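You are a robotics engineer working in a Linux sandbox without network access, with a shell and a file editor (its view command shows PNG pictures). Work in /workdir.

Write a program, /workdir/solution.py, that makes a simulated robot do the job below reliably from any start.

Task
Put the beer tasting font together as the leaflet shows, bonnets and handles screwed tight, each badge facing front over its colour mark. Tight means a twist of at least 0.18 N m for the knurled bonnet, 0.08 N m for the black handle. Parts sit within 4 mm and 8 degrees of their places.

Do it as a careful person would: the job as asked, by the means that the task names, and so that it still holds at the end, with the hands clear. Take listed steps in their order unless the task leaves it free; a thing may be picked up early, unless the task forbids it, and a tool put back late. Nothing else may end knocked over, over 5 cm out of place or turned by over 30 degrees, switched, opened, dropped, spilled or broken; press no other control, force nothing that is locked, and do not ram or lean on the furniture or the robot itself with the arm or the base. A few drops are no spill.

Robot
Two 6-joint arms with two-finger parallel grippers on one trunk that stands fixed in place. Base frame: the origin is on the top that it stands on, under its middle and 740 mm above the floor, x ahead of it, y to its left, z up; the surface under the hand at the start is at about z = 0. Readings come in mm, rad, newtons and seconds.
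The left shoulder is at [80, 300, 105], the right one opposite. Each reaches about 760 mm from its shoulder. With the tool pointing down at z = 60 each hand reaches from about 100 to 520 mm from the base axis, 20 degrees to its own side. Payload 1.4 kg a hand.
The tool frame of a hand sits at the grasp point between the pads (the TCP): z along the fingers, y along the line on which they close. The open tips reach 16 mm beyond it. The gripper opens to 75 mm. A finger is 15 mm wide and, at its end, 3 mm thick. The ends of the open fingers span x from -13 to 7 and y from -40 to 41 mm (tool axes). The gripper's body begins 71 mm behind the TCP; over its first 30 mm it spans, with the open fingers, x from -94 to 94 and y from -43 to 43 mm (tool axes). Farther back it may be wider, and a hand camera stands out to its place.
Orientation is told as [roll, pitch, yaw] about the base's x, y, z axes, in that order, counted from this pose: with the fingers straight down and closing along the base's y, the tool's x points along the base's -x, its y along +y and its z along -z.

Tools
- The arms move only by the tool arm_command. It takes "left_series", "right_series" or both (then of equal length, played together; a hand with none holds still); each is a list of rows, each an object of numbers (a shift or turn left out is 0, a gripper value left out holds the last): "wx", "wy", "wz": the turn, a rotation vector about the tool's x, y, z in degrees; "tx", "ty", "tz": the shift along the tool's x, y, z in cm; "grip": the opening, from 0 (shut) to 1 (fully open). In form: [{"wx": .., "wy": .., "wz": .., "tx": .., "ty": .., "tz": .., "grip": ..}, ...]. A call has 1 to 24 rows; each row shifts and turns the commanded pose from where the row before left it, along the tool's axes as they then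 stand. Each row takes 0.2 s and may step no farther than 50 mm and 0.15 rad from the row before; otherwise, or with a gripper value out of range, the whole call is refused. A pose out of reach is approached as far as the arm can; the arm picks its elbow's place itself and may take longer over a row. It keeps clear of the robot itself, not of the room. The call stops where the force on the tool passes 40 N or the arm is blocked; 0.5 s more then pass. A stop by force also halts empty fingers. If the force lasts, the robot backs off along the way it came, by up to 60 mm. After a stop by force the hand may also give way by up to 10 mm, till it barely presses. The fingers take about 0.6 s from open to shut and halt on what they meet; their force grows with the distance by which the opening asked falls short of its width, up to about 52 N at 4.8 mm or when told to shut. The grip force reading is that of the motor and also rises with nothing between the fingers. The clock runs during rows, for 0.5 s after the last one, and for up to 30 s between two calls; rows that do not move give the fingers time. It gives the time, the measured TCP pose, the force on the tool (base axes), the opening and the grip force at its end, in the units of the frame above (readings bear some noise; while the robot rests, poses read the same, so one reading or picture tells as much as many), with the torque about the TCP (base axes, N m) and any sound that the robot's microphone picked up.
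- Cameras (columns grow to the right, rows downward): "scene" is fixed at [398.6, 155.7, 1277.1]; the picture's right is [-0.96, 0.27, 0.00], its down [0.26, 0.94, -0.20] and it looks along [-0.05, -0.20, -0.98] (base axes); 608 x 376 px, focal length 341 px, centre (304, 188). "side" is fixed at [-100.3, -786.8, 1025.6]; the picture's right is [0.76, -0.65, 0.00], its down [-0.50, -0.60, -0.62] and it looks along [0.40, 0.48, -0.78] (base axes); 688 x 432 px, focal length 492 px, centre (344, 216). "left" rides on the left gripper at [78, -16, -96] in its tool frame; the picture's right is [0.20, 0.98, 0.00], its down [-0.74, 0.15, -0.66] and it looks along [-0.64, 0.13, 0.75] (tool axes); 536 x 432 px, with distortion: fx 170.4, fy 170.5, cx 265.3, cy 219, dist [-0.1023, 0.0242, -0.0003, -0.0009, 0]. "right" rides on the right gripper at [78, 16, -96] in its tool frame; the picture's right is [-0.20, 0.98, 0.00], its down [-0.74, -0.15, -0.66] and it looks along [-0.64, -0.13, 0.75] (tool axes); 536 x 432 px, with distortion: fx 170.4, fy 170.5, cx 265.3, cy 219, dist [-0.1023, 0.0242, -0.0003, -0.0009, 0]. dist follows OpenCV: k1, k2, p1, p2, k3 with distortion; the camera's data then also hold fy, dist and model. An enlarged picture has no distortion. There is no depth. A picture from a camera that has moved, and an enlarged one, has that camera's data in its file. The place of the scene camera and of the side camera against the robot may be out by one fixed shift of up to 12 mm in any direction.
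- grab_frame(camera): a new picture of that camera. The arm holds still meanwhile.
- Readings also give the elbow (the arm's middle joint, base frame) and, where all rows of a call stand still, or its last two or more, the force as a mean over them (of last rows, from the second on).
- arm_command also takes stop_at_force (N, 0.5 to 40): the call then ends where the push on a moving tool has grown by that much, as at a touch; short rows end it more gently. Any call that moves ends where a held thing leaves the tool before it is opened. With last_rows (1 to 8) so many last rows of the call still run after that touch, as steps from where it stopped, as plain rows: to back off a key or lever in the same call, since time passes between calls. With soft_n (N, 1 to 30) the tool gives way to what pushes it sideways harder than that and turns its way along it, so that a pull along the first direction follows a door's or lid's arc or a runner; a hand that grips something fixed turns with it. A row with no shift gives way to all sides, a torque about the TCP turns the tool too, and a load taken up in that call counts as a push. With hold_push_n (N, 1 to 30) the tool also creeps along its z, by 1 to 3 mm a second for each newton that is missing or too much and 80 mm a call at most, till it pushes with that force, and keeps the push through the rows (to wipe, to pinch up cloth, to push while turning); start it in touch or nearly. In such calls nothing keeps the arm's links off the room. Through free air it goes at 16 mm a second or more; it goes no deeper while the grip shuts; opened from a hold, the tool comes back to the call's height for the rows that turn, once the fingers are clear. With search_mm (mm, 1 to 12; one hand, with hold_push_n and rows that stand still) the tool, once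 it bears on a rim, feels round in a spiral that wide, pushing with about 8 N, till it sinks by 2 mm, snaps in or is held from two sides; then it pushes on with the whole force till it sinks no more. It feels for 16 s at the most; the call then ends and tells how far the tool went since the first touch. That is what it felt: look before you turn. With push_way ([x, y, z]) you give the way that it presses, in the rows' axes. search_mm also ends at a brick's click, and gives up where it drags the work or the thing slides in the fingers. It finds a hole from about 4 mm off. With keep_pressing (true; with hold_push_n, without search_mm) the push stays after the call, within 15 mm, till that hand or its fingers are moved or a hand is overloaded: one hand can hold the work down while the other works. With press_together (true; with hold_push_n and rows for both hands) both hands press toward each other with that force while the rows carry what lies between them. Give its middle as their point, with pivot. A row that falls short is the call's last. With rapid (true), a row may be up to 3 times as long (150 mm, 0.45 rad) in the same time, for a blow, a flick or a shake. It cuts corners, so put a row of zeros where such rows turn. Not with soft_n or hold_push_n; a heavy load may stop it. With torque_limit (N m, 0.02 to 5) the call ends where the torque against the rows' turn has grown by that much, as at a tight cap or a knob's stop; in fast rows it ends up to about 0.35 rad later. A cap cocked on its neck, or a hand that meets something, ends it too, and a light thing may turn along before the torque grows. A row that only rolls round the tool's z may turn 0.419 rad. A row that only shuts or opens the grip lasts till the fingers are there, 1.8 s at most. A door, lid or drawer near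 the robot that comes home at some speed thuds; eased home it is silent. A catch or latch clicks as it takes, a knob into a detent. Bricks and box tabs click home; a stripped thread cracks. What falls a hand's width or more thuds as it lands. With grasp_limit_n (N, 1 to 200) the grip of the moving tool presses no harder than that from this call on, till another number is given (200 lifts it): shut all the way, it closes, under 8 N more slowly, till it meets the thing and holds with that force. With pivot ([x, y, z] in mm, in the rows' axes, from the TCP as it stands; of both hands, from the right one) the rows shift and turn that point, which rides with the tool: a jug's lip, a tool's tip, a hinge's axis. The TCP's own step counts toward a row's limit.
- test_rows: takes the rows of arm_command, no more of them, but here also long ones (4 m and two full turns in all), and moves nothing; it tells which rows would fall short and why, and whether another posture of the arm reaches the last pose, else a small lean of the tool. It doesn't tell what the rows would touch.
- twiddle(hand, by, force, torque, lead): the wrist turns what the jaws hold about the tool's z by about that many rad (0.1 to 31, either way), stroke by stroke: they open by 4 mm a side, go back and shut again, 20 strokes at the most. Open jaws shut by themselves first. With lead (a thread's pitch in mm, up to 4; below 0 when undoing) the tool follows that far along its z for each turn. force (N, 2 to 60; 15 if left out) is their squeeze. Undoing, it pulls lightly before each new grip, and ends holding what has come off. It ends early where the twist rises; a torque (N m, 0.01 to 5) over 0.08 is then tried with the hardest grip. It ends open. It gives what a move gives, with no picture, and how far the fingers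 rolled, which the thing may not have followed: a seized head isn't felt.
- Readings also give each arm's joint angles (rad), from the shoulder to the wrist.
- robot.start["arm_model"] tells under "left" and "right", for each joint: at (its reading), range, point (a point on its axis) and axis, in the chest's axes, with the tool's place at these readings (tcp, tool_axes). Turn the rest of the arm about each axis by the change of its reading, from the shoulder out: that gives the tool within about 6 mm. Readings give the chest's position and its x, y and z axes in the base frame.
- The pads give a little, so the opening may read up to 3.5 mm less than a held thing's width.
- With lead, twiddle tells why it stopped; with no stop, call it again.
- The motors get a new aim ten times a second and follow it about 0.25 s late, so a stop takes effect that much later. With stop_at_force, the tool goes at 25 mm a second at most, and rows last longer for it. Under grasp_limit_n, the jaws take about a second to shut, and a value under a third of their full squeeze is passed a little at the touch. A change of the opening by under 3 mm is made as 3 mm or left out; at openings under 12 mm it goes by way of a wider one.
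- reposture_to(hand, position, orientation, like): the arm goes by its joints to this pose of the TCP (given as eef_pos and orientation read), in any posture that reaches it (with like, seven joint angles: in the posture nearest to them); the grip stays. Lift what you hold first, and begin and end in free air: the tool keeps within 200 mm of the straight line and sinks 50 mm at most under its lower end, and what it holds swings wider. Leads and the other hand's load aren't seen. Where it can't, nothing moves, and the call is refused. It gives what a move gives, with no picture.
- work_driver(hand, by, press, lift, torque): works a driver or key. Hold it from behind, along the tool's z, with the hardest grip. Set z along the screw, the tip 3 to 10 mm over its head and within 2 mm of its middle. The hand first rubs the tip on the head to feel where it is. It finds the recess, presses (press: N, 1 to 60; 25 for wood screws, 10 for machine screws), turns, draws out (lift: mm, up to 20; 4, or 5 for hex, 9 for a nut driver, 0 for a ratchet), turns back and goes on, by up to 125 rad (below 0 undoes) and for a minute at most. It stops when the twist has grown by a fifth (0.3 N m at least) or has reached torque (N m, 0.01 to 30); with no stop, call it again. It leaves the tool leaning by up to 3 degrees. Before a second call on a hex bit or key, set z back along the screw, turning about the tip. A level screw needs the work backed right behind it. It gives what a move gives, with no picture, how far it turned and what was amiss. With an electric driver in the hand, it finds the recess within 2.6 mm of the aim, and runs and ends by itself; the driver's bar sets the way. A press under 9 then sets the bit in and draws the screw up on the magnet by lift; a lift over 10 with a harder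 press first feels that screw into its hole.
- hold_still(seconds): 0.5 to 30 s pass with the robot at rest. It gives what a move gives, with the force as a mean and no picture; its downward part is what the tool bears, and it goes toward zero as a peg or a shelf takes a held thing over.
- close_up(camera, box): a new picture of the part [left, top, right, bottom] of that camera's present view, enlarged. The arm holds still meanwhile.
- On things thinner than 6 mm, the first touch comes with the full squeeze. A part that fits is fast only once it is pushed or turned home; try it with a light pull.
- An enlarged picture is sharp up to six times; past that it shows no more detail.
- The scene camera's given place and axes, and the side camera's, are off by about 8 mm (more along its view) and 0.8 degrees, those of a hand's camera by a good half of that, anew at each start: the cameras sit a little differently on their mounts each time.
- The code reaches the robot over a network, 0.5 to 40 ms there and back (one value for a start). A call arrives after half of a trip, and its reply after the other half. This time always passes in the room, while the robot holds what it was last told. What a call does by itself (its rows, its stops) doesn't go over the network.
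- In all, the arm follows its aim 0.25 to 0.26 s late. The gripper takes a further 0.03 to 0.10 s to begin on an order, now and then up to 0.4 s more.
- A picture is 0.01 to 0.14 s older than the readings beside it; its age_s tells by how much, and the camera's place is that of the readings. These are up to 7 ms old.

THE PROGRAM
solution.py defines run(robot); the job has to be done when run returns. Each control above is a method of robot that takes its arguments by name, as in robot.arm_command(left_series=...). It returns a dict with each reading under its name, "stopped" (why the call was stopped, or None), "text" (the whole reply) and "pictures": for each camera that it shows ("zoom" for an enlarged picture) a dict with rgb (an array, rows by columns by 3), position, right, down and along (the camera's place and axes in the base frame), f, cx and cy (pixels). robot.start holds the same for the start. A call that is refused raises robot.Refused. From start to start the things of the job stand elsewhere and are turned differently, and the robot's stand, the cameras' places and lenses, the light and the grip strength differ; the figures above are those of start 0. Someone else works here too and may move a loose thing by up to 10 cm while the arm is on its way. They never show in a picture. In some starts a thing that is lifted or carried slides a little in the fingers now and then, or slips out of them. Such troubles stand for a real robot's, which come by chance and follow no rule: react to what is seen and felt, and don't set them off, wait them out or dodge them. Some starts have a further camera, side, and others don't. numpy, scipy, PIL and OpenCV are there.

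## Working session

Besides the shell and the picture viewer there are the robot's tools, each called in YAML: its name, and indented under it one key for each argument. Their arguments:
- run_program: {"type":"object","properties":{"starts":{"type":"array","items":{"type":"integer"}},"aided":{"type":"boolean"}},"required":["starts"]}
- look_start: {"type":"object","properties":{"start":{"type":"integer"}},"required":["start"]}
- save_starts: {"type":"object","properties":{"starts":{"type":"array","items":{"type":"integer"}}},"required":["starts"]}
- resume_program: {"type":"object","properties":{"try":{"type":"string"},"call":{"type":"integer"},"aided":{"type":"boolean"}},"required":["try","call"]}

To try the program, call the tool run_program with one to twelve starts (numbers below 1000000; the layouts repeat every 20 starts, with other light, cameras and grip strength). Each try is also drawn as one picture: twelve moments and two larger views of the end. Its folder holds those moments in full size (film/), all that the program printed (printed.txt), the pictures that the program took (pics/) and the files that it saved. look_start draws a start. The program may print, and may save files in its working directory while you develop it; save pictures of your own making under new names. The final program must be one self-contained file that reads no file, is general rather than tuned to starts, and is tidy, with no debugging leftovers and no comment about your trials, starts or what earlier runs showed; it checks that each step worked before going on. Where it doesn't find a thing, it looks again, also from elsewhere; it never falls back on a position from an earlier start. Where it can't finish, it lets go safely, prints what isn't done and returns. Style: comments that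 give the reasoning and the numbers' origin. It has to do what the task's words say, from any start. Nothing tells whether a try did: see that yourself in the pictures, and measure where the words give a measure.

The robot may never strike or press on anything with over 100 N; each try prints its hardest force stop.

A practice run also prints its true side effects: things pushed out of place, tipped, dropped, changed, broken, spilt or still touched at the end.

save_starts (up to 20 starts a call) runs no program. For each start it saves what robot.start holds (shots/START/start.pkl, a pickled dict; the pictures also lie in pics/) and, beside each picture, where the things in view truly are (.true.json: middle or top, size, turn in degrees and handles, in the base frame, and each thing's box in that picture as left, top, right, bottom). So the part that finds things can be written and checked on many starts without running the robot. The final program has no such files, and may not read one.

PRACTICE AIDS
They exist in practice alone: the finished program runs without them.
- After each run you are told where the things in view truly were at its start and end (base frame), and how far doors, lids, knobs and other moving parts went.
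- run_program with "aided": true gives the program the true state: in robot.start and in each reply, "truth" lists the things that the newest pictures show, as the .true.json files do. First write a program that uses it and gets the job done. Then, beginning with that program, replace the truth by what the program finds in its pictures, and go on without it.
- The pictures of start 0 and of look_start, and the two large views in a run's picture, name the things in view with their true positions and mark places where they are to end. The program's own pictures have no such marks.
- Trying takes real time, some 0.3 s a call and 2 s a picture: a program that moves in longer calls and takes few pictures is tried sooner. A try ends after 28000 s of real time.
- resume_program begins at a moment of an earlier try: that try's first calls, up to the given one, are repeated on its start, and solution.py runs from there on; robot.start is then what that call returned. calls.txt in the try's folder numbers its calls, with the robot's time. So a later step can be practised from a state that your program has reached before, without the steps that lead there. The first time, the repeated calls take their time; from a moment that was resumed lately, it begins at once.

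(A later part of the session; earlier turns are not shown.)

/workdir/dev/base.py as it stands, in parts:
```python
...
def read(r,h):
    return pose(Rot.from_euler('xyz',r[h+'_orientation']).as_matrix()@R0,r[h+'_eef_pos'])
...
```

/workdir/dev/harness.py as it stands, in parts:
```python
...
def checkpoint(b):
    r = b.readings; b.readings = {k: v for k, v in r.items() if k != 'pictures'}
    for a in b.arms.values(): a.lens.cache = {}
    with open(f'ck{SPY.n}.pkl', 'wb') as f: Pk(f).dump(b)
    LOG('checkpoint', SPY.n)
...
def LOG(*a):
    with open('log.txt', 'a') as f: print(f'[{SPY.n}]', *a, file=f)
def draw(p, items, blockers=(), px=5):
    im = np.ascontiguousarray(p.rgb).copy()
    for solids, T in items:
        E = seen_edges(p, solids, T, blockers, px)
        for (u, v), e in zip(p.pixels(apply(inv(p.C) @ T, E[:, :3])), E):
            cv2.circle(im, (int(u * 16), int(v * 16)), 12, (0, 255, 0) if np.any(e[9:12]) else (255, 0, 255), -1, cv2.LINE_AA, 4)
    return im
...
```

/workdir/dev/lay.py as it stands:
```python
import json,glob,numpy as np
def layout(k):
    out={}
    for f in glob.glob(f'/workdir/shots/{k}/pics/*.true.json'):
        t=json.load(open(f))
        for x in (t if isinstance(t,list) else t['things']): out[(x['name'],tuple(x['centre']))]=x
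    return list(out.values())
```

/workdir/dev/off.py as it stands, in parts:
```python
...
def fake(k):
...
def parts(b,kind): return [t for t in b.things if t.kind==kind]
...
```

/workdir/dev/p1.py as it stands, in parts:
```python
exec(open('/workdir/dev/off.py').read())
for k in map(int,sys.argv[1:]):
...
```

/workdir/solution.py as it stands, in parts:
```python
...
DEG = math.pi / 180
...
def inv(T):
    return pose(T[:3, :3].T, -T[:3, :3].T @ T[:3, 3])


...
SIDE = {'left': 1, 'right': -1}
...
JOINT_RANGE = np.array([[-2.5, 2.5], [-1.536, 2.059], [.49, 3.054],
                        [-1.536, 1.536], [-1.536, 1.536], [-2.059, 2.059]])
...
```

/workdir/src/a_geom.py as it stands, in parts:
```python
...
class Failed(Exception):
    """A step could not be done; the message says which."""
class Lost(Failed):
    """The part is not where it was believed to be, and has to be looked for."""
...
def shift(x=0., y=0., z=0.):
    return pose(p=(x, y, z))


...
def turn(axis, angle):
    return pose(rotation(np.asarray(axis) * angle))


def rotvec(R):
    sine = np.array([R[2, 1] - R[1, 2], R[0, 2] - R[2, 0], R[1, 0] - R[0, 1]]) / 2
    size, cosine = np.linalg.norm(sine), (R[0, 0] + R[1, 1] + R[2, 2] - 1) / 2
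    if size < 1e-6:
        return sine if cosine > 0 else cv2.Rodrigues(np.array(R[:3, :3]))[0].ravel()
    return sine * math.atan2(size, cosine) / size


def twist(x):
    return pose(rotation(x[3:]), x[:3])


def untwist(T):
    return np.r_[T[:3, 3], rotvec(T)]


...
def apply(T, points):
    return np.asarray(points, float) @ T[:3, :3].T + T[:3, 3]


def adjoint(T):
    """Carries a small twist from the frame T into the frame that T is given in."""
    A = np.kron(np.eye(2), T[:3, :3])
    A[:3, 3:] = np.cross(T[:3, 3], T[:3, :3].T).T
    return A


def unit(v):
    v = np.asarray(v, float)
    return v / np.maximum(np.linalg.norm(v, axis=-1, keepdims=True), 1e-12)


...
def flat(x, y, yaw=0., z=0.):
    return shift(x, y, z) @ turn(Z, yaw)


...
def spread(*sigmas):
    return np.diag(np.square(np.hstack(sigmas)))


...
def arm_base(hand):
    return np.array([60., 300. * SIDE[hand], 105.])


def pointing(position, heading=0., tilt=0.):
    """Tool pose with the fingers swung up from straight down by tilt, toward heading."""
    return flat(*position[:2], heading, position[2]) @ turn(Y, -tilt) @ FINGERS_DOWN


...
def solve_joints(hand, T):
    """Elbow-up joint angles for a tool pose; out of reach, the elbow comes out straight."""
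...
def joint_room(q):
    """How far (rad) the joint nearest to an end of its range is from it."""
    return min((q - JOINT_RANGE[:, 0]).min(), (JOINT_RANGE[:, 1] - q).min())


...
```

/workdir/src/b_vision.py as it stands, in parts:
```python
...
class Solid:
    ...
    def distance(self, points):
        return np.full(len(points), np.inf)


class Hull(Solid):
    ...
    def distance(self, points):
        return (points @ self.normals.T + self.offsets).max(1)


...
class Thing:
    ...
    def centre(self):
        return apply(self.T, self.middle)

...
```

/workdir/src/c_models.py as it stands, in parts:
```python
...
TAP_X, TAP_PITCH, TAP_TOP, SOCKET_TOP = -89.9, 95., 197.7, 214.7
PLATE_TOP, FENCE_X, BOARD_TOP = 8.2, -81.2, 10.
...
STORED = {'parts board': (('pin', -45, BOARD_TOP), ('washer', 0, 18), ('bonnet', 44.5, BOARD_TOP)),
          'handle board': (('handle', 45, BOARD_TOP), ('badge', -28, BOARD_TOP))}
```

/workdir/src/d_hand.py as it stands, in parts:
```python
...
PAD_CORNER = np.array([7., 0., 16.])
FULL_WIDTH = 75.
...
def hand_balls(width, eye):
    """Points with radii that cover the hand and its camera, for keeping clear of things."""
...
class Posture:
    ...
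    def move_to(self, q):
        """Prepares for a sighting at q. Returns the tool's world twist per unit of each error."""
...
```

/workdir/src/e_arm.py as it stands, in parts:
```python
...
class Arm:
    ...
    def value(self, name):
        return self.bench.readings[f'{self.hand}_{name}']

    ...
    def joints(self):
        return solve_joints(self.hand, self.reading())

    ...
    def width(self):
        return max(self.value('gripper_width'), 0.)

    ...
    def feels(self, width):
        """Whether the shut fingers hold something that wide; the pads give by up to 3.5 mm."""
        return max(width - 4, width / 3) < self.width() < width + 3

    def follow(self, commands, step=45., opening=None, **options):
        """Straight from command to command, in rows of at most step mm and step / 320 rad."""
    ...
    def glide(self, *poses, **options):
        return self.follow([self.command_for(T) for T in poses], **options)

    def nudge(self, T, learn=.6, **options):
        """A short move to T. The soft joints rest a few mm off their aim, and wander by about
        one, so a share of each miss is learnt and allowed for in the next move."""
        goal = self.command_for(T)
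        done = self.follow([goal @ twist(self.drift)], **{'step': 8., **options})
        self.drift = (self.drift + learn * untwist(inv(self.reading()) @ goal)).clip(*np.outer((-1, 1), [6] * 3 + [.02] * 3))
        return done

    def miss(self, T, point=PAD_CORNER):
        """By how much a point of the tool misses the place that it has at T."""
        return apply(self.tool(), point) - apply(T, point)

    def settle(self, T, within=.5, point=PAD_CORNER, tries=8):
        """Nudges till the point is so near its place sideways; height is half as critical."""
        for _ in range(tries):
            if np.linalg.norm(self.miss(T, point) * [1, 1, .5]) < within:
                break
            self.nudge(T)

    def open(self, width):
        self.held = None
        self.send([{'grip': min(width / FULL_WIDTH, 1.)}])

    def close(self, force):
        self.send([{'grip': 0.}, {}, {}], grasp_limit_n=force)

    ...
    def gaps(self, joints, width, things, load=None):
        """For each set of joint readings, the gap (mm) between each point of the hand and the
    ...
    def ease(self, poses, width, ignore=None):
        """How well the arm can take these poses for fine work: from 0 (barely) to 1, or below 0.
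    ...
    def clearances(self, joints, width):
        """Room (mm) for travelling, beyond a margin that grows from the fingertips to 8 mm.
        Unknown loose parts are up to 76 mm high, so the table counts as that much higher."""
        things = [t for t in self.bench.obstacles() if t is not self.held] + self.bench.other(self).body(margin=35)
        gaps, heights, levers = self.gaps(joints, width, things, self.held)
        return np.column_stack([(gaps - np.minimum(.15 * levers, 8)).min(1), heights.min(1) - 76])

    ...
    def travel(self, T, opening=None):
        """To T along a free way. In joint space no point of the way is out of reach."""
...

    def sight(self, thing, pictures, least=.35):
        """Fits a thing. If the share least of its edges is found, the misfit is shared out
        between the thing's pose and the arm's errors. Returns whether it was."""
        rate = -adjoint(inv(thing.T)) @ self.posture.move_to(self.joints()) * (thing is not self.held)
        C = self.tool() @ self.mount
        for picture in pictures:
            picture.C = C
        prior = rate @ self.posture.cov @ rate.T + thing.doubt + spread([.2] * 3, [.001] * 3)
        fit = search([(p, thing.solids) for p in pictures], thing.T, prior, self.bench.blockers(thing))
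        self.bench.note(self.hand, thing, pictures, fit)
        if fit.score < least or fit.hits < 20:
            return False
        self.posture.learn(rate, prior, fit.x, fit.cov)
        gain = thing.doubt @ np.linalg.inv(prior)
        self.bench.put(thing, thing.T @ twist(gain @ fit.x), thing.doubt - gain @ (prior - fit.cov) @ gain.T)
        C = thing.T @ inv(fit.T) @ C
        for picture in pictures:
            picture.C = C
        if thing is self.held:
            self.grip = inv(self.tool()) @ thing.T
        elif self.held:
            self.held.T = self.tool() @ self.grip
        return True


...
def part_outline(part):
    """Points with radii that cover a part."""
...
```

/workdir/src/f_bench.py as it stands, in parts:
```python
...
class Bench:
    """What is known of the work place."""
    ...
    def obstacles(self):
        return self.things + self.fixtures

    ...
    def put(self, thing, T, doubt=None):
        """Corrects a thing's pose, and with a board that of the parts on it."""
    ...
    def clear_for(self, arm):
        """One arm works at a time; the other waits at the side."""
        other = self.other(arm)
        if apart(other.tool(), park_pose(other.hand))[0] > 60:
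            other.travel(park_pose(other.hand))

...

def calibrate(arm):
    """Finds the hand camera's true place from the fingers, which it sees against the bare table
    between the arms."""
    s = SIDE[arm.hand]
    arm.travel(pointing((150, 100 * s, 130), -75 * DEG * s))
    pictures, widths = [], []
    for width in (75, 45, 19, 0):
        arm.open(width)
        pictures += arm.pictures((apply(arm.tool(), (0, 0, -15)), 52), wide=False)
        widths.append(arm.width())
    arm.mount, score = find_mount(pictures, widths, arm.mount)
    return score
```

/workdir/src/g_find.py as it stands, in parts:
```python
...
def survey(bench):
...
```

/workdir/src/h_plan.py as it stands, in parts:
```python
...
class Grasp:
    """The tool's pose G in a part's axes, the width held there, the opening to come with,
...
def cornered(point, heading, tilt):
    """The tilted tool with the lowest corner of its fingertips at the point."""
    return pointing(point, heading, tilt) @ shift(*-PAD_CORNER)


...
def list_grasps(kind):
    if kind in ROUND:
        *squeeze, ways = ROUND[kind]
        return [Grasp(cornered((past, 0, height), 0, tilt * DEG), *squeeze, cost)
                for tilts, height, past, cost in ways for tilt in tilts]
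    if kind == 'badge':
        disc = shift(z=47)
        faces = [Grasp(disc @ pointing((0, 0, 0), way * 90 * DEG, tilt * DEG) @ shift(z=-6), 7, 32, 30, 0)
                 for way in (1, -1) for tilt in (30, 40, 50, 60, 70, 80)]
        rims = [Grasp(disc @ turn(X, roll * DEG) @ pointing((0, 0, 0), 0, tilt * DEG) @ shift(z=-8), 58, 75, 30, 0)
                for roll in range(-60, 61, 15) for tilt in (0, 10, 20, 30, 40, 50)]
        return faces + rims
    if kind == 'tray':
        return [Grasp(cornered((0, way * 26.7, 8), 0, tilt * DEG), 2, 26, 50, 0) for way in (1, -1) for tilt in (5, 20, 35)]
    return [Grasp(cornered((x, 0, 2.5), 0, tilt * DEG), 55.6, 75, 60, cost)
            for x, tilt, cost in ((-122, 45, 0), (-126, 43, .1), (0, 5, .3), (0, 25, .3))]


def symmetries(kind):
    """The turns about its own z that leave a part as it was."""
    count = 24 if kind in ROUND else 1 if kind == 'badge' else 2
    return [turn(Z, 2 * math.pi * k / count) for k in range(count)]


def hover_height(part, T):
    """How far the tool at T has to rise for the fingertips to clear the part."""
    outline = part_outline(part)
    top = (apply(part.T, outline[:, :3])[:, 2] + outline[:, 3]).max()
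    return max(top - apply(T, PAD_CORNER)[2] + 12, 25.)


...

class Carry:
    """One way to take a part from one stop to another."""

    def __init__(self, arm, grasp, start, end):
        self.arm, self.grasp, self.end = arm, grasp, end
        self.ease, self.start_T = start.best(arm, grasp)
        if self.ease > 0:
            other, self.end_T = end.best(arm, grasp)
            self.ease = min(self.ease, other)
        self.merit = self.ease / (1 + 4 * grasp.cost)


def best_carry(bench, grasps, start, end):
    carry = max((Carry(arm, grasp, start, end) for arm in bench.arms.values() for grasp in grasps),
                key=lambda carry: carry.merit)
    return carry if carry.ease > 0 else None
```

```bash
cd /workdir; cat > dev/p2.py <<'E'
exec(open('/workdir/dev/off.py').read())
def why(a,T,w,p,lift):
    js=[a.posture.joints(shift(z=l)@T) for l in (0,lift)];r=min(map(joint_room,js))
    if r<.04: 
        q=min(js,key=joint_room);return ' J%d '%np.minimum(q-JOINT_RANGE[:,0],JOINT_RANGE[:,1]-q).argmin()
    e=a.ease([shift(z=l)@T for l in (0,lift)],w,p)
    return f'{e:4.1f}' if e>0 else '  c '
for k in map(int,sys.argv[1:]):
    b=fake(k);F=b.font.T;a=b.arms['right']
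    for kind,z in (('pin',172),('washer',198),('bonnet',191),('handle',224.5)):
        for p,y in zip(parts(b,kind),(-95,0,95)): p.board=None;b.put(p,F@shift(TAP_X,y,z))
    bs=parts(b,'badge');disc=shift(z=47)
    stops=[(p,p.T) for p in bs[::2]]+[(bs[0],F@shift(0,y,199)) for y in (95,0,-95)]
    print(k,'pick near, pick far, +95, 0, -95; tilts 0..50')
    for roll in (-50,-35,-20,0,20,35,45,55):
        print(f'{roll:4d}',' |'.join(''.join(why(a,T@disc@turn(X,roll*DEG)@pointing((0,0,0),0,t*DEG)@shift(z=-8),70,p,30) for t in (0,10,20,30,40,50)) for p,T in stops))
    for way in (1,-1):
        print(f'f{way:3d}',' |'.join(''.join(why(a,T@disc@pointing((0,0,0),way*90*DEG,t*DEG)@shift(z=-8),32,p,30) for t in (20,35,50,60,70,80)) for p,T in stops))
E
python dev/p2.py 0 2 11 15 18
```

```text
0 pick near, pick far, +95, 0, -95; tilts 0..50
 -50  0.7 1.0 0.7  c   c  J2  |  c   c   c   c   c   c  | J3  J3  J3  J3  J3  J3  | J3  J3  J3  J3  J3   c  | J3  J3  J3  J3   c   c 
 -35  1.0 1.0 1.0 1.0 1.0 0.4 | 1.0 1.0 1.0  c   c   c  | J3  J3  J3  J3  J3  J2  | J3  J3  J3  J3  J3  0.2 | J3  J3  J3  J3  0.7 0.2
 -20  1.0 1.0 1.0 1.0 1.0 1.0 | 1.0 1.0 1.0  c   c   c  | J3  J3  J3  J3  J2  J2  | J3  J3  J3  J3  J3   c  | J3  J3  J3  J3  0.6  c 
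   0  1.0 1.0 1.0 1.0 1.0 1.0 | 0.6 1.0 1.0  c   c   c  | J3  J3  J3  J2  J2   c  | J3  J3  J3  J2   c   c  | J3  J3  J3  J3   c   c 
  20  0.5 1.0 1.0 1.0 1.0 1.0 | J3  0.8 1.0  c   c   c  | J3  J3  J2  J2   c   c  | J3  J3  J2   c   c   c  | J3  J3  J3   c   c   c 
  35  J3  0.1 0.6 1.0 1.0 1.0 | J3  J3  1.0  c   c   c  | J3  J2  0.3  c  0.0 0.2 | J3  J3  0.3  c  0.0 0.2 | J3  J3  J3   c  0.0 0.2
  45  J3  J3  J3  0.4 1.0 1.0 | J3  J3  0.3  c   c   c  | J2  J2  0.7 0.1 0.1  c  | J3  J3  0.7 0.1 0.1  c  | J3  J3  0.1 0.1 0.1 0.3
  55  J3  J3  J3  J3   c   c  | J3  J3  J3   c   c   c  | J2   c   c   c   c   c  | J3   c   c   c   c   c  | J3  J3   c   c   c   c 
f  1  J5  J5  J5  J5  J5  J5  | 0.1 J3  J3  J3  J3  J3  | J3  J3  J2  0.0  c   c  | J3  J3  J3  J3  J3   c  | J3  J3  J3  J3  J3  J3 
f -1  1.0 1.0 1.0 0.0  c  J5  | 1.0 0.3 1.0  c   c  J5  | J3  J3  J3  J3  J3  J3  | J3  J3  J3  J3  J3  J3  | J3  J3  J3  J3  J3  J3 
2 pick near, pick far, +95, 0, -95; tilts 0..50
 -50  0.7 1.0 0.7  c   c  J2  |  c   c   c   c   c   c  | J3  J3  J3  J3  J3   c  | J3  J3  J3  J3   c   c  | J3  J3  J3   c   c   c 
 -35  1.0 1.0 1.0 1.0 0.9 0.5 | 0.3 0.2 0.7  c   c   c  | J3  J3  J3  J3  J3  0.2 | J3  J3  J3  J3  0.7 0.2 | J3  J3  J3  1.0 0.7 0.2
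 -20  1.0 1.0 1.0 1.0 1.0 1.0 | 1.0 1.0 1.0  c   c   c  | J3  J3  J3  J3  0.3  c  | J3  J3  J3  J3  0.6  c  | J3  J3  J3  0.4 0.6  c 
   0  1.0 1.0 1.0 1.0 1.0 1.0 | 0.9 1.0 1.0  c   c   c  | J3  J3  J3  J3   c   c  | J3  J3  J3   c   c   c  | J3  J3  J3   c   c   c 
  20  0.2 0.7 1.0 1.0 1.0 1.0 | J3  0.5 1.0  c   c   c  | J3  J3  J3   c   c   c  | J3  J3  J3   c   c   c  | J3  J3  J3  J3   c   c 
  35  J3  J3  J3  0.3 0.6 0.8 | J3  J3  0.4  c   c   c  | J3  J3  0.3  c  0.0 0.2 | J3  J3  J3   c  0.0 0.2 | J3  J3  J3  J3  0.0 0.2
  45  J3  J3  J3  J3  J3  0.1 | J3  J3  J3   c   c   c  | J3  J3  0.7 0.2 0.1  c  | J3  J3  J3  0.2 0.1  c  | J3  J3  J3  J3  0.1 0.3
  55  J3  J3  J3  J3  J3  J3  | J3  J3  J3  J3   c   c  | J3   c   c   c   c   c  | J3  J3  J3   c   c   c  | J3  J3  J3  J3   c   c 
f  1  J5  J5  J5  J5  J5  J5  | J5  J5  J3  J3  J3  J3  | J3  J3  J3  J3  J3  J3  | J3  J3  J3  J3  J3  J3  | J3  J3  J3  J3  J3  J3 
f -1  1.0 1.0 1.0  c   c   c  | 1.0 0.8 0.4  c   c   c  | J3  J3  J3  J3  J3  J3  | J3  J3  J3  J3  J3  J3  | J3  J3  J3  J3  J3  J3 
11 pick near, pick far, +95, 0, -95; tilts 0..50
 -50   c   c   c   c   c   c  |  c   c   c   c   c   c  | J3  J3  J3  J3  J3  J3  | J3  J3  J3  J3  J3  J3  | J3  J3  J3  J3  J3   c 
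 -35   c   c   c   c   c   c  |  c   c   c   c   c   c  | J3  J3  J3  J3  J3  J3  | J3  J3  J3  J3  J3  J3  | J3  J3  J3  J3  J3  0.2
 -20   c   c   c   c   c   c  | 1.0 1.0 1.0  c   c   c  | J3  J3  J3  J3  J3  J2  | J3  J3  J3  J3  J3   c  | J3  J3  J3  J3  0.4  c 
   0   c   c   c   c   c   c  | 1.0 1.0 1.0  c   c   c  | J3  J3  J3  J3  J2   c  | J3  J3  J3  J3   c   c  | J3  J3  J3   c   c   c 
  20   c   c   c   c   c   c  | 1.0 1.0 1.0  c   c   c  | J3  J2  J2   c   c   c  | J3  J3  J3   c   c   c  | J3  J3  J3   c   c   c 
  35   c   c   c   c   c   c  | 0.5 1.0 1.0  c   c   c  | J2  J2  0.2  c  0.1 0.2 | J3  J3  0.2  c  0.1 0.2 | J3  J3  0.2  c  0.1 0.2
  45  J3   c   c   c   c   c  | 0.1 1.0 1.0  c   c   c  | J2  0.6 0.6 0.1 0.1  c  | J3  0.6 0.6 0.1 0.1  c  | J3  J3  0.6 0.1 0.1 0.3
  55  J3  J3   c   c   c   c  | J3   c   c   c   c   c  |  c   c   c   c   c   c  |  c   c   c   c   c   c  | J3   c   c   c   c   c 
f  1  0.4 J5  J5  J5  J5  J5  | 1.0 0.5 J5  J5  J5  J5  | J3  J2  0.6 0.0  c   c  | J3  J3  0.0 0.1  c   c  | J3  J3  J3  J3  J3  J3 
f -1  0.8 0.2 J5  J5  J5  J5  |  c   c   c  J5  J5  J5  | J3  J3  J3  J3  J3  J3  | J3  J3  J3  J3  J3  J3  | J3  J3  J3  J3  J3  J3 
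15 pick near, pick far, +95, 0, -95; tilts 0..50
 -50  J3   c   c   c   c   c  | J3   c   c   c   c   c  | J3  J3  J3  J3  J3  J3  | J3  J3  J3  J3  J3  J3  | J3  J3  J3  J3  J3   c 
 -35   c  0.2 1.0 1.0 1.0 1.0 | J3   c   c   c   c   c  | J3  J3  J3  J3  J3  J2  | J3  J3  J3  J3  J3  J2  | J3  J3  J3  J3  J3  0.2
 -20  1.0 1.0 1.0 1.0 1.0 1.0 | J3  1.0 1.0  c   c   c  | J3  J3  J3  J3  J2  J2  | J3  J3  J3  J3  J2  J2  | J3  J3  J3  J3  J2   c 
   0  1.0 1.0 1.0 1.0 1.0 1.0 | 0.3 1.0 1.0  c   c   c  | J3  J3  J2  J2  J2  J2  | J3  J3  J3  J2  J2   c  | J3  J3  J3  J2   c   c 
  20  1.0 1.0 1.0 1.0 1.0 1.0 | 0.3 1.0 1.0  c   c   c  | J3  J2  J2  J2  J2  J2  | J3  J2  J2  J2   c   c  | J3  J3  J2   c   c   c 
  35  1.0 1.0 1.0 1.0 1.0 1.0 | 0.1 1.0 1.0  c   c   c  | J2  J2  J2  J2  0.0 0.2 | J2  J2  J2   c  0.0 0.2 | J3  J3  0.2  c  0.0 0.2
  45  0.8 1.0 1.0 1.0 1.0 1.0 | J3  1.0 1.0  c   c   c  | J2  J2  J2  0.1 0.1  c  | J2  J2  0.6 0.1 0.1  c  | J3  J3  0.6 0.1 0.1 0.3
  55   c   c   c   c   c   c  | J3   c   c   c   c   c  | J2  J2   c   c   c   c  | J2   c   c   c   c   c  | J3   c   c   c   c   c 
f  1  1.0 1.0 J5  J5  J5  J5  | 0.8 0.6 J3  J3  J3  J3  | J2  J2  J2  J2   c   c  | J3  J2  J2  0.0  c   c  | J3  J3  J3  J3  0.1 0.6
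f -1  1.0 0.0 J5  J5  J5  J5  |  c   c  J3  J3  J3  J3  | J3  J3  J3  J3  J3  J3  | J3  J3  J3  J3  J3  J3  | J3  J3  J3  J3  J3  J3 
18 pick near, pick far, +95, 0, -95; tilts 0..50
 -50   c   c   c   c   c  J2  | 0.7 1.0  c   c   c   c  | J3  J3  J3  J3  J3  J3  | J3  J3  J3  J3  J3  J3  | J3  J3  J3  J3  J3  J3 
 -35  0.1  c   c   c   c   c  | 1.0 1.0 1.0  c   c   c  | J3  J3  J3  J3  J3  J3  | J3  J3  J3  J3  J3  J3  | J3  J3  J3  J3  J3  0.2
 -20  0.6  c   c   c   c   c  | 1.0 1.0 1.0  c   c   c  | J3  J3  J3  J3  J3  J3  | J3  J3  J3  J3  J3   c  | J3  J3  J3  J3  0.2  c 
   0  1.0 0.7 0.4  c   c   c  | 0.9 1.0 1.0  c   c   c  | J3  J3  J3  J3  J3   c  | J3  J3  J3  J3   c   c  | J3  J3  J3   c   c   c 
  20  0.8 1.0 0.8 0.1  c   c  | 0.2 1.0 1.0  c   c   c  | J3  J3  J3   c   c   c  | J3  J3   c   c   c   c  | J3  J3   c   c   c   c 
  35  0.1 0.6 1.0 0.6 0.4  c  | J3  0.7 1.0  c   c   c  | J3  0.7 0.3  c  0.1 0.2 | J3  0.4 0.3  c  0.1 0.2 | J3  J3  0.3  c  0.1 0.2
  45  J3  0.0 0.5 0.9  c   c  | J3  0.0 1.0  c   c   c  | 0.8 0.6 0.7 0.1 0.2  c  | J3  0.6 0.7 0.1 0.2  c  | J3  J3  0.7 0.1 0.2 0.4
  55  J3  J3  J3   c   c   c  | J3  J3   c   c   c   c  |  c   c   c   c   c   c  |  c   c   c   c   c   c  | J3   c   c   c   c   c 
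f  1  J5  J5  J5  J5  J5  J5  | 0.6 J3  J3  J3  J3  J5  | J3  J3  1.0  c   c   c  | J3  J3  0.5 0.0  c   c  | J3  J3  J3  J3  J3  J3 
f -1  1.0 1.0 1.0 J5  J5  J5  | 1.0 1.0 1.0 0.3 J5  J5  | J3  J3  J3  J3  J3  J3  | J3  J3  J3  J3  J3  J3  | J3  J3  J3  J3  J3  J3 
```

```bash
cd /workdir; cat > dev/p3.py <<'E'
exec(open('/workdir/dev/off.py').read())
b=fake(1);F=b.font.T;a=b.arms['right'];p=parts(b,'grid')[0]
def mingap(T,w):
    balls=hand_balls(w,a.mount[:3,3]);P=apply(T,balls[:,:3]);g=np.minimum(b.font.distance(P),P[:,2])-balls[:,3];g[:8]=99;k=g.argmin();return g[k],balls[k]
for tilt in (0,20,35):
  print('tilt',tilt)
  for roll in (20,25,30,35,40,45):
    row=[]
    for off in range(-60,61,10):
        # near lower frame edge at x=-137, z=30.5
        T=F@shift(-137,0,30.5)@turn(Y,-roll*DEG)@shift(27.8,0,-6.2)@turn(Z,math.pi/2)
        g,ball=mingap(T@cornered((off,0,6.5),0,tilt*DEG),66);row.append(f'{g:5.1f}')
    print(roll,*row,ball)
E
python dev/p3.py
```

```text
tilt 0
20 -11.3 -11.3 -13.0  -9.9 -12.4 -12.4  -9.9 -12.8 -11.9 -10.6 -13.1 -10.6 -11.9 [-32. -31. -84.  13.]
25  -3.7  -3.2  -3.3  -2.1  -3.0  -3.0  -1.9  -3.2  -2.8  -2.2  -3.3  -2.9  -3.4 [-30.07 -33.   -50.     0.  ]
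30  -1.4  -0.9  -0.9  -1.1  -1.3  -1.4  -1.4  -1.4  -1.2  -2.5  -3.8  -4.7  -4.4 [-27.6  -55.13 -68.     0.  ]
35  -3.0  -1.9  -0.9   0.1  -0.6  -0.6  -1.6  -2.3   0.1  -1.8  -1.8  -1.7  -1.3 [-30.07 -54.9  -50.     0.  ]
40  -5.0  -4.4  -3.8  -3.2  -2.6  -2.1  -1.4  -0.9   3.7   0.0  -2.0  -2.6  -3.2 [-30.78 -52.83 -40.     0.  ]
45   2.4  -1.1  -1.1  -1.0  -0.7  -0.3   0.2   1.8  10.9   4.3   0.6   1.2   0.7 [-32.62 -47.69 -30.     0.  ]
tilt 20
20 -10.9  -2.8  -2.8  -3.7  -3.7  -5.2  -7.2 -11.3 -10.6 -12.6  -6.2  -2.7  -1.6 [-51.36 -33.   -50.     0.  ]
25  -3.8  -2.3  -4.3  -2.3  -2.6  -2.9  -3.7  -3.5  -3.7  -5.5  -0.8  -1.2  -4.2 [-52. -33. -40.   0.]
30   1.9   1.9  -2.9  -2.5  -3.3  -3.6  -0.4  -1.9  -0.9  -1.2   5.0  -2.8  -2.5 [-51.36 -52.8  -50.     0.  ]
35  -2.7   3.7  -2.0  -3.7  -2.1  -1.6  -2.9  -0.9  -1.3  -0.7  -1.3   2.8  -4.0 [-52.  -52.7 -40.    0. ]
40  -1.2   7.5   4.7  -1.0  -1.4  -3.6  -4.8  -2.3  -3.5  -3.4   2.9   7.9   1.5 [-43.48 -47.69 -30.     0.  ]
45   4.5  12.6  10.1   4.4   2.0   1.8   1.3  -1.3  -1.7   1.9   8.4  14.1   6.6 [-35.33 -42.56 -20.     0.  ]
tilt 35
20 -13.7 -12.4 -15.6  -5.6  -2.5  -4.4  -2.9  -2.6  -8.4 -10.0 -13.7 -17.4 -10.6 [  0. -31. -84.  13.]
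25  -5.9  -8.1  -9.7  -3.1  -4.0  -3.0  -4.5  -3.3  -2.2  -4.7  -6.3 -10.2  -7.0 [  0. -31. -84.  13.]
30   1.4  -0.1  -1.0   3.2  -0.4  -3.4  -2.6  -2.3  -3.6  -2.4  -0.6  -1.2   0.6 [  0. -31. -84.  13.]
35  -1.1  -1.9   2.3   7.8  -0.6  -2.9  -4.0  -1.1  -1.0  -2.6  -1.1   0.2   4.3 [ 14. -59. -68.   0.]
40  -2.4  -1.1  -4.6   5.1   2.7  -1.2  -2.1  -3.8  -4.5  -1.1  -4.4  -2.7   0.1 [ 14. -59. -68.   0.]
45  -4.8  -3.2   2.5   9.0   5.9   4.9   1.1   0.5  -1.6  -1.5  -3.4  -0.1   5.8 [ 14. -59. -68.   0.]
```

```bash
cd /workdir; cat > dev/p3.py <<'E'
exec(open('/workdir/dev/off.py').read())
def why(a,Ts,w,p):
    js=[a.posture.joints(T) for T in Ts];r=min(map(joint_room,js))
    if r<.04: 
        q=min(js,key=joint_room);return 'J%d'%np.minimum(q-JOINT_RANGE[:,0],JOINT_RANGE[:,1]-q).argmin()
    gs=[(a.gaps(js,w,[t])[0][:,12:].min(),t.name[:5]) for t in a.bench.obstacles() if t is not p and t.kind!='tray']
    return '%3.0f%s'%min(gs)
for k in range(20):
    b=fake(k);F=b.font.T;p=parts(b,'grid')[0];row=[]
    for h,s in SIDE.items():
        for x,tilt,roll in ((-122,45,0),(-122,40,10),(-110,45,15),(-122,55,0)):
            T=F@shift(-137,0,32)@turn(Y,-roll*DEG)@shift(27.8,0,-6.2)@turn(Z,-s*math.pi/2)@cornered((x,0,2.5),0,tilt*DEG)
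            row.append(f"{why(b.arms[h],[T,shift(z=10)@T],68,p):9s}")
        row.append('|')
    print(f'{k:2d}',*row)
E
python dev/p3.py
```

```text
 0   4pin     -4font    -8font    -9bonne  |  -9badge   -4font    -9handl  -10badge  |
 1   8pin     -4font    -8font    -5parts  |  -2badge   -4font    -8font   J5        |
 2   9font    -4font    -8font     3pin    | J5        J5        J5        J5        |
 3   3pin     -4font    -8font   -18washe  | -18badge  -25badge  -27badge  J5        |
 4  -4pin     -4font    -8font   -17parts  | -18badge  -11badge  -11badge  J5        |
 5   9font    -4font    -8font    -8bonne  |   4badge   -4font    -8font   J5        |
 6   4bonne   -4font    -8font   -21bonne  | -20badge  -27badge  -28badge  -20handl  |
 7   9font    -4font    -8font    -8washe  | -18badge  -11badge   -9badge  -18handl  |
 8   6washe   -4font    -8font   -18washe  | -11badge   -4font    -8font   -12handl  |
 9   6washe   -4font    -8font   -20washe  |   9font    -4font   J5        J5        |
10   8bonne   -4font    -8font   -11bonne  |  -2badge   -6badge  -10handl   -5handl  |
11  -6pin    -13pin    -20pin    -17parts  | -17badge  -10badge   -9badge  -18handl  |
12   9font    -4font    -8font    -6parts  | -17badge  -24badge  -24badge  J5        |
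13   9font    -4font    -8font    -5parts  | -33badge  -27badge  -26badge  -33badge  |
14   2pin     -4font    -8font   -21bonne  | -25badge  -32badge  -32badge  J5        |
15   9font    -4font    -8font    -9washe  | -12badge  -19badge  -20badge  -14handl  |
16   9font    -4font    -8font    -6bonne  |  -4badge  -11badge  -13badge   -6handl  |
17   5bonne   -4font    -8font   -19bonne  |   2badge   -5badge   -8font   J5        |
18   9font    -4font    -8font    -6parts  |   9badge   -4font    -8font    -6handl  |
19   5pin     -4font    -8font   -16washe  | -25badge  -17badge  -17handl  -26badge  |
```

```bash
cd /workdir; python - <<'E'
s=open('src/h_plan.py').read()
a=s.index("    if kind == 'badge':");b=s.index("def symmetries")
s=s[:a]+'''    if kind == 'badge':
        # By the rim and slanted, so that the camera passes between the handles; or by the faces.
        disc = shift(z=47)
        rims = [Grasp(disc @ turn(X, way * roll * DEG) @ pointing((0, 0, 0), 0, tilt * DEG) @ shift(z=-9), 58, 70, 30, 0)
                for way in (1, -1) for roll in (10, 25, 35, 42, 48) for tilt in (0, 12, 18, 24, 38, 45, 52)]
        return rims + [Grasp(disc @ pointing((0, 0, 0), way * 90 * DEG, tilt * DEG) @ shift(z=-6), 7, 32, 30, .1)
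                       for way in (1, -1) for tilt in (10, 25, 40, 50)]
    if kind == 'tray':
        return [Grasp(cornered((0, way * 26.7, 8), 0, tilt * DEG), 2, 26, 50, 0) for way in (1, -1) for tilt in (5, 20, 35)]
    return [Grasp(cornered((x, 0, 6.5), 0, tilt * DEG), 55.6, 68, 60, abs(x) / 300)
            for x, tilt in ((20, 0), (17, 5), (-47, 20), (49, 20), (-30, 35), (-38, 28), (0, 10))]


'''+s[b:]
a=s.index("def hover_height");b=s.index("class Carry")
s=s[:a]+'''def way_off(part, T, tool):
    """The shift, as steep as the jaws allow, that takes open fingers off a part at T."""
    outline, way = part_outline(part), unit(Z - tool[2, 1] * tool[:3, 1])
    depth = ((apply(T, outline[:, :3]) - apply(tool, PAD_CORNER)) @ way + outline[:, 3]).max()
    return shift(*way * max(depth + 10, 25))


class Stop:
    """A pose T in which a part is picked up or put down. It comes and goes along the direction
    way, and is free of what holds it from the distance entry on."""

    def __init__(self, part, T, entry=0., way=Z):
        self.part, self.T, self.entry, self.way, self.known = part, T, entry, way, {}

    def best(self, arm, grasp):
        """The ease of the grasp here, and the part's pose among its likes that gives it."""
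        if (arm, grasp) not in self.known:
            options = [(-1., self.T)]
            for T in (self.T @ S for S in symmetries(self.part.kind)):
                tool = T @ grasp.G
                if tool[2, 2] < .05 and joint_room(solve_joints(arm.hand, tool)) > -.1:
                    poses = [tool, way_off(self.part, T, tool) @ tool, shift(*self.way * (self.entry + 6)) @ tool]
                    ease = arm.ease(poses, grasp.opening, self.part)
                    # Of two that are as easy, the one with the straighter wrist.
                    options.append((ease * (1 - .05 * np.abs(arm.posture.joints(tool)[4:]).sum()), T))
            self.known[arm, grasp] = max(options, key=lambda option: option[0])
        return self.known[arm, grasp]


'''+s[b:]
s=s.replace("self.arm, self.grasp, self.end = arm, grasp, end","self.arm, self.grasp, self.start, self.end = arm, grasp, start, end")
open('src/h_plan.py','w').write(s)
E
cat > dev/p1.py <<'E'
exec(open('/workdir/dev/off.py').read())
for k in map(int,sys.argv[1:]):
    b=fake(k);F=b.font.T;t0=time.time();out=[]
    def do(p,T,entry,way=Z):
        gs=list_grasps(p.kind);s,e=Stop(p,p.T,16*(p.kind=='badge')),Stop(p,F@T,entry,way);c=best_carry(b,gs,s,e)
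        if c: out.append(f'{p.kind[:2]}:{c.arm.hand[0]}{gs.index(c.grasp)}={c.ease:.2f}')
        else: out.append(f'{p.kind[:2]}:NONE('+' '.join(f'{h[0]}{max(x.best(a,g)[0] for g in gs):.1f}' for x in (s,e) for h,a in b.arms.items())+')')
        p.board=None;b.put(p,F@T)
    tr=parts(b,'tray')[0];tr.T=F@flat(-109.3,0,math.pi/2,PLATE_TOP)
    g=parts(b,'grid')[0]
    do(g,shift(-137,0,31)@turn(Y,-45*DEG)@shift(27.8,0,-6.2)@turn(Z,math.pi/2),10,unit([-1,0,1]));g.T=F@flat(-109.3,0,math.pi/2,24)
    for kind,z in (('pin',172),('washer',198),('bonnet',191),('handle',224.5)):
        for p,y in zip(parts(b,kind),(-95,0,95)): p.board=None;b.put(p,F@shift(TAP_X,y,z))
    bs=parts(b,'badge')
    for p,y in ((bs[0],-95),(bs[1],95),(bs[2],0)): do(p,shift(0,y,199),16)
    print(k,' '.join(out),f'{time.time()-t0:.0f}s',flush=True)
E
cat > par <<'E'
#!/bin/bash
export OMP_NUM_THREADS=1 OPENBLAS_NUM_THREADS=1
python $1 0 1 2 3 4 5 6 7 8 9 > /tmp/o1 2>&1 & python $1 10 11 12 13 14 15 16 17 18 19 > /tmp/o2 2>&1; wait; cat /tmp/o1 /tmp/o2
E
chmod +x par; ./par dev/p1.py
```

```text
0 gr:r2=0.92 ba:r54=0.65 ba:r19=0.22 ba:r12=0.11 2s
1 gr:r3=0.94 ba:r33=0.29 ba:r23=0.62 ba:r12=0.15 2s
2 gr:r3=0.87 ba:r53=0.80 ba:r19=0.23 ba:r47=0.57 2s
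3 gr:r2=0.90 ba:r54=0.79 ba:r31=0.55 ba:r12=0.16 2s
4 gr:r3=0.94 ba:r47=0.46 ba:r24=0.27 ba:r47=0.28 2s
5 gr:r2=0.94 ba:r54=0.83 ba:r24=0.37 ba:r12=0.16 2s
6 gr:r2=0.94 ba:l66=0.59 ba:r23=0.68 ba:r12=0.13 2s
7 gr:r5=0.90 ba:r31=0.42 ba:r23=0.72 ba:r12=0.11 2s
8 gr:r5=0.90 ba:r30=0.66 ba:r30=0.65 ba:r12=0.10 2s
9 gr:r3=0.93 ba:r54=0.75 ba:r19=0.23 ba:r47=0.33 2s
10 gr:r5=0.90 ba:l67=0.29 ba:r16=0.46 ba:r12=0.10 2s
11 gr:r3=0.91 ba:l65=0.65 ba:r23=0.71 ba:r12=0.11 2s
12 gr:r2=0.94 ba:r54=0.71 ba:r24=0.32 ba:r12=0.12 2s
13 gr:r5=0.90 ba:r31=0.60 ba:r30=0.65 ba:r12=0.14 2s
14 gr:r5=0.89 ba:r54=0.82 ba:r24=0.33 ba:r12=0.13 2s
15 gr:r3=0.94 ba:r30=0.94 ba:r31=0.54 ba:r12=0.11 2s
16 gr:r3=0.94 ba:NONE(l0.9 r0.5 l0.2 r0.5) ba:r30=0.70 ba:r12=0.11 2s
17 gr:r3=0.94 ba:r54=0.67 ba:r19=0.29 ba:r12=0.15 2s
18 gr:r4=0.53 ba:r24=0.31 ba:r31=0.53 ba:r12=0.13 2s
19 gr:r5=0.90 ba:r54=0.75 ba:r19=0.28 ba:r12=0.15 2s
```

```bash
cd /workdir; cat > src/i_skills.py <<'E'


# ======================================================================== picking and placing

def look(arm, spot, radius, *things, wide=True):
    """Sights the things in turn, in pictures of the spot. Returns whether the last was found."""
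    pictures = arm.pictures((spot, radius), wide=wide)
    return [arm.sight(thing, pictures) for thing in things][-1]


def look_at_part(arm, part):
    """Sights a part, and before it the nearest board or the font, which sets the arm right."""
    bench = arm.bench
    marks = [t for t in bench.things if t is bench.font or t.name in STORED]
    mark = min(marks, key=lambda t: t.distance(part.centre()[None])[0])
    marks = [mark] if mark.distance(part.centre()[None])[0] < 120 and part.radius < 100 else []
    unsure = math.sqrt(np.trace(part.doubt[:2, :2]) + arm.unsureness(part.centre()) ** 2)
    return look(arm, part.centre(), max(part.radius, 25) + 2 * unsure + 8, *marks, part)


def raised(arm, T, width, ignore, most):
    """T, raised by as much of most as the arm can do in comfort."""
    for lift in np.linspace(most, 0, 4):
        if lift == 0 or arm.ease([shift(z=lift) @ T], width, ignore) > .1:
            return shift(z=lift) @ T


def reach_for(arm, part, grasp):
    """Brings the open fingers round a part, looking anew from afar, from near and from there."""
    def tool():
        return part.T @ grasp.G

    arm.bench.clear_for(arm)
    off = way_off(part, part.T, tool())
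    arm.travel(raised(arm, off @ tool(), grasp.opening, part, 60), grasp.opening)
    for stage in range(3):
        if not look_at_part(arm, part):
            if stage == 2:
                arm.glide(off @ tool(), step=15)
            raise Lost(f'the {part.name} is not where it was')
        if stage == 0:
            if arm.ease([tool(), off @ tool()], grasp.opening, part) < -.25:
                raise Failed(f'the {part.name} cannot be taken this way')
            arm.nudge(off @ tool(), step=25)
        elif stage == 1:
            arm.settle(off @ tool(), 2.5)
            arm.nudge(tool(), step=10)
    arm.settle(tool(), .7)


def grip_doubt(part, grip, slide, swing):
    """The pads fix a part but for sliding and swinging between them; a disc held by its
    rim can also roll."""
    sideways = swing / 2 if part.kind == 'badge' else .008
    carried = adjoint(inv(grip) @ shift(z=8))
    return carried @ spread(slide, .3, slide, sideways, swing, .015) @ carried.T


def pick(carry):
    arm, grasp, part = carry.arm, carry.grasp, carry.start.part
    carried = adjoint(inv(carry.start_T) @ part.T)
    part.T, part.doubt = carry.start_T, carried @ part.doubt @ carried.T
    reach_for(arm, part, grasp)
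    arm.close(grasp.force)
    if not arm.feels(grasp.width):
        arm.open(grasp.opening)
        arm.glide(way_off(part, part.T, arm.tool()) @ arm.tool(), step=15)
        raise Lost(f'the fingers missed the {part.name}')
    # Shutting has centred the part between the pads and squared it with them.
    arm.grip = twist(untwist(inv(arm.tool()) @ part.T @ grasp.G) * [1, 0, 1, 0, 1, 0]) @ inv(grasp.G)
    arm.held, arm.held_width, part.board = part, grasp.width, None
    lift = shift(z=carry.start.entry + 10)
    arm.follow([lift @ arm.command], step=8)
    arm.glide(raised(arm, arm.tool(), grasp.width, part, 60), step=25)
    look_in_hand(arm)


def look_in_hand(arm, spot=None, radius=None, *marks):
    """Finds how the part sits in the fingers, which it may have slid in at any time."""
    part = arm.held
    pictures = arm.pictures((part.centre(), part.radius + 15) if spot is None else (spot, radius),
                            wide=bool(marks) or part.radius > 100)
    seen = [arm.sight(mark, pictures) for mark in marks]
    for slide, swing, least in ((1.5, .04, .45), (4, .15, .35)):
        part.doubt = grip_doubt(part, arm.grip, slide, swing)
        if arm.sight(part, pictures, least):
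            return all(seen)
    return False


def place(carry):
    """Brings the held part to its stop, lowers it till it sits, and lets go."""
    arm, stop, part, font = carry.arm, carry.end, carry.end.part, carry.arm.bench.font

    def tool(height):
        return shift(*stop.way * height) @ carry.end_T @ inv(arm.grip)

    def foot_miss():
        return part.T[:3, 3] - carry.end_T[:3, 3]

    spot = apply(carry.end_T, (120 if part.radius > 100 else 0, 0, 0)) + stop.way * stop.entry
    arm.travel(raised(arm, tool(stop.entry + 6), part.radius < 100 and arm.held_width, part, 24 * stop.way[2] ** 4))
    for _ in range(2):
        look_in_hand(arm, spot, 65, font)
        arm.nudge(tool(stop.entry + 6))
        arm.settle(tool(stop.entry + 6), .7, arm.grip[:3, 3])
        LOG('over', foot_miss())
    for height in np.linspace(stop.entry + 6, -2, math.ceil((stop.entry + 8) / 9) + 1)[1:]:
        arm.nudge(tool(height), learn=0, step=4)
        LOG('down', height, foot_miss(), arm.value('force'))
        for radius in (1.5, 3, 4.5):
            if foot_miss() @ stop.way < max(height, 0) + 3.5:
                break
            ring = [shift(radius * math.cos(a), radius * math.sin(a)) for a in np.arange(8) * 45 * DEG] + [np.eye(4)]
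            arm.follow([S @ arm.command for S in ring])
            LOG('wiggle', radius, foot_miss(), arm.value('force'))
        else:
            break
    arm.open(carry.grasp.opening)
    arm.glide(way_off(part, part.T, arm.tool()) @ arm.tool(), step=10)


def push_tray_home(bench, tray):
    """With shut fingertips at the middle of its front wall, till the fence stops it."""
    def tip(x, heading, tilt, lift=0.):
        far = (16 - 0) * 0 + 13 * math.cos(tilt) * math.cos(heading) + 3.4 * abs(math.sin(heading))
        return bench.font.T @ cornered((x - far, 0, PLATE_TOP + 5 + lift), heading, tilt)

    front, home = apply(inv(bench.font.T), tray.centre())[0] - 28, FENCE_X - 55.5
    options = [(arm.ease([tip(front - 10, h, t), tip(front - 10, h, t, 30), tip(home, h, t)], 0, tray) - .2 * abs(h), arm, h, t)
               for arm in bench.arms.values() for h in np.arange(-60, 61, 15) * DEG for t in (38 * DEG, 42 * DEG, 46 * DEG)]
    ease, arm, h, t = max(options, key=lambda option: option[0])
    LOG('push', ease, arm.hand, h / DEG, t / DEG)
    bench.clear_for(arm)
    arm.travel(tip(front - 12, h, t, 50), 0)
    look(arm, tray.centre(), 150, bench.font, tray)
    arm.nudge(tip(front - 10, h, t, 12))
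    arm.nudge(tip(front - 10, h, t))
    arm.nudge(tip(home + 4, h, t), learn=0, step=4)
    LOG('pushed', arm.miss(tip(home, h, t)), arm.value('force'))
    arm.glide(tip(home - 15, h, t, 5), tip(home - 25, h, t, 50), step=15)
    bench.put(tray, bench.font.T @ flat(FENCE_X - 28, 0, math.pi / 2, PLATE_TOP), spread(2, 3, .5, .01, .005, .015))
    return look(arm, tray.centre(), 150, bench.font, tray)
E
python - <<'E'
def sub(path,a,b,n=1):
    s=open(path).read(); assert a in s,(path,a); open(path,'w').write(s.replace(a,b,n))
sub('src/e_arm.py','''    def sight(self''','''    def unsureness(self, point):
        """How far (mm) the hand may misjudge where a point is."""
        rate = adjoint(shift(*-point))[:3] @ self.posture.move_to(self.joints())
        return math.sqrt(np.trace(rate @ self.posture.cov @ rate.T))

    def sight(self''')
sub('src/f_bench.py','''def calibrate(arm):''','''def viewpoint(arm, point, distance, tilts, turned_by=0.):
    """A tool pose from which the camera sees a point past the fingers, from about that far."""
    radial, options = math.atan2(*(point - arm_base(arm.hand))[1::-1]), []
    for tilt, heading, farther in itertools.product(tilts, np.arange(-60, 61, 20) * DEG, (1, 1.25, 1.5)):
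        T = pointing((0, 0, 0), radial + heading, tilt * DEG)
        T[:3, 3] = point - T[:3, :3] @ (arm.mount[:3, 3] + distance * farther * unit([-.2, 0, 1]))
        q = arm.posture.joints(T)
        if joint_room(q) > .15 and arm.clearances([q], FULL_WIDTH).min() > 20:
            options.append((abs(heading - turned_by) + 2 * farther + abs(tilt - tilts[0]) / 30, len(options), T))
    return min(options)[2] if options else None


def calibrate(arm):''')
E
cat > dev/x.py <<'E'
def rel(b,t): 
    T=inv(b.font.T)@t.T;return T[:3,3].round(2),(rotvec(T)/DEG).round(1)
def parts(b,kind): return [t for t in b.things if t.kind==kind]
def tr(name,cam='scene',z=-1):
    SPY.grab_frame(camera=cam);t=[t for t in SPY.truth or () if name in t['name'] and t['centre'][2]>z]
    return [(t['centre'],t['yaw'],t['tilt']) for t in t]
def shot(a,name,c,r,items=()):
    p=a.pictures((c,r),wide=False)[0]
    im=draw(p,[(t.solids,t.T) for t in items],[],9)[::-1,::-1]
    cv2.imwrite(f's{SPY.n:03d}_{name}.jpg',im[...,::-1],[1,92]);return p
def fix(b): return b,b.arms['left'],b.arms['right']
def move(b,p,T,entry,way=Z,e0=0):
    gs=list_grasps(p.kind);c=best_carry(b,gs,Stop(p,p.T,e0),Stop(p,b.font.T@T,entry,b.font.T[:3,:3]@way))
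    LOG('carry',p.name,c.arm.hand,gs.index(c.grasp),c.ease)
    pick(c);LOG('grip',untwist(c.arm.grip@c.grasp.G),c.arm.width(),tr(p.kind,c.arm.hand));place(c);LOG('placed',rel(b,p),tr(p.kind,c.arm.hand));return c
E
cat > dev/e12.py <<'E'
def experiment(robot):
    b=Bench(robot);survey(b)
    for h in ('right','left'):
        a=b.arms[h];b.clear_for(a);LOG('calib',calibrate(a))
        for tilts,tb in (((50,60),0),((30,40),.5*SIDE[h])):
            a.travel(viewpoint(a,apply(b.font.T,(-70,0,150)),260,tilts,tb),75);look(a,b.font.centre(),180,b.font)
    checkpoint(b)
    p=parts(b,'tray')[0]
    move(b,p,flat(-141.5,0,math.pi/2,PLATE_TOP),10);checkpoint(b)
    push_tray_home(b,p);LOG(rel(b,p),tr('tray'));checkpoint(b)
    p=parts(b,'grid')[0]
    c=move(b,p,shift(-137,0,31)@turn(Y,-45*DEG)@shift(27.8,0,-6.2)@turn(Z,math.pi/2),10,unit([-1,0,1]))
    b.put(p,b.font.T@flat(-109.3,0,math.pi/2,24),spread(4,4,2,.05,.01,.02))
    c.arm.travel(viewpoint(c.arm,p.centre(),220,(40,30)));look(c.arm,p.centre(),150,b.font,p);LOG(rel(b,p),tr('grid',c.arm.hand));checkpoint(b)
E
./mk dev/x.py dev/e12.py
```

```text
(no output)
```

run_program:
  starts: [0]
  aided: true

```text
start 0: the program ran to its end; ended at 73 s after 41 calls; force stops 0; side effects: none; picture: runs/022_start0/film.png
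truly, at the start (base frame, mm): ball pin middle [359.0, 50.0, 43.0], turned -86.0 degrees; nylon washer middle [357.0, 95.0, 21.0], turned -86.0 degrees; yellow beer badge middle [338.0, -428.0, 48.0], turned -89.0 degrees; ball pin middle [434.0, 55.0, 43.0], turned -86.0 degrees; nylon washer middle [432.0, 100.0, 21.0], turned -86.0 degrees; blue beer badge middle [413.0, -427.0, 48.0], turned -89.0 degrees; ball pin middle [509.0, 60.0, 43.0], turned -86.0 degrees; nylon washer middle [506.0, 105.0, 21.0], turned -86.0 degrees; red beer badge middle [263.0, -429.0, 48.0], turned -89.0 degrees; narrow drip tray middle [361.0, 325.0, 11.0], turned 136.0 degrees; drip grid middle [372.0, -618.0, 7.0], turned -114.0 degrees; knurled bonnet middle [354.0, 139.0, 18.0], turned -86.0 degrees; black handle middle [262.0, -356.0, 48.0], turned -89.0 degrees; knurled bonnet middle [411.0, 161.0, 18.0], turned -167.0 degrees; black handle middle [337.0, -355.0, 48.0], turned -89.0 degrees; knurled bonnet middle [504.0, 149.0, 18.0], turned -86.0 degrees
truly, at the end (base frame, mm): ball pin middle [359.0, 50.0, 43.0], turned -86.0 degrees; nylon washer middle [357.0, 95.0, 21.0], turned -86.0 degrees; yellow beer badge middle [338.0, -428.0, 48.0], turned -89.0 degrees; ball pin middle [434.0, 55.0, 43.0], turned -86.0 degrees; blue beer badge middle [413.0, -427.0, 48.0], turned -89.0 degrees; ball pin middle [509.0, 60.0, 43.0], turned -86.0 degrees; red beer badge middle [263.0, -429.0, 48.0], turned -89.0 degrees; narrow drip tray middle [361.0, 325.0, 11.0], turned 136.0 degrees; drip grid middle [372.0, -618.0, 7.0], turned -114.0 degrees; knurled bonnet middle [354.0, 139.0, 18.0], turned -86.0 degrees; black handle middle [262.0, -356.0, 48.0], turned -89.0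 degrees; knurled bonnet middle [411.0, 161.0, 18.0], turned -167.0 degrees; black handle middle [337.0, -355.0, 48.0], turned -89.0 degrees; knurled bonnet middle [504.0, 149.0, 18.0], turned -86.0 degrees; black handle middle [412.0, -354.0, 48.0], turned -89.0 degrees; parts board middle [432.0, 100.0, 13.0], turned -86.0 degrees
tilts,tb),75);look(a,b.font.centre(),180,b.font)
    ~~~~~~~~^^^^^^^^^^^^^^^^^^^^^^^^^^^^^^^^^^^^^^^^^^^^^^^^^^^^^^^^^^
  File "solution.py", line 979, in travel
    goal, self.drift = self.posture.joints(T), np.zeros(6)
                       ~~~~~~~~~~~~~~~~~~~^^^
  File "solution.py", line 760, in joints
    q = want = solve_joints(self.hand, inv(self.base()) @ T @ inv(twist(self.x[self.TOOL])))
                                       ~~~~~~~~~~~~~~~~~^~~
ValueError: matmul: Input operand 1 does not have enough dimensions (has 0, gufunc core with signature (n?,k),(k,m?)->(n?,m?) requires 1)
```

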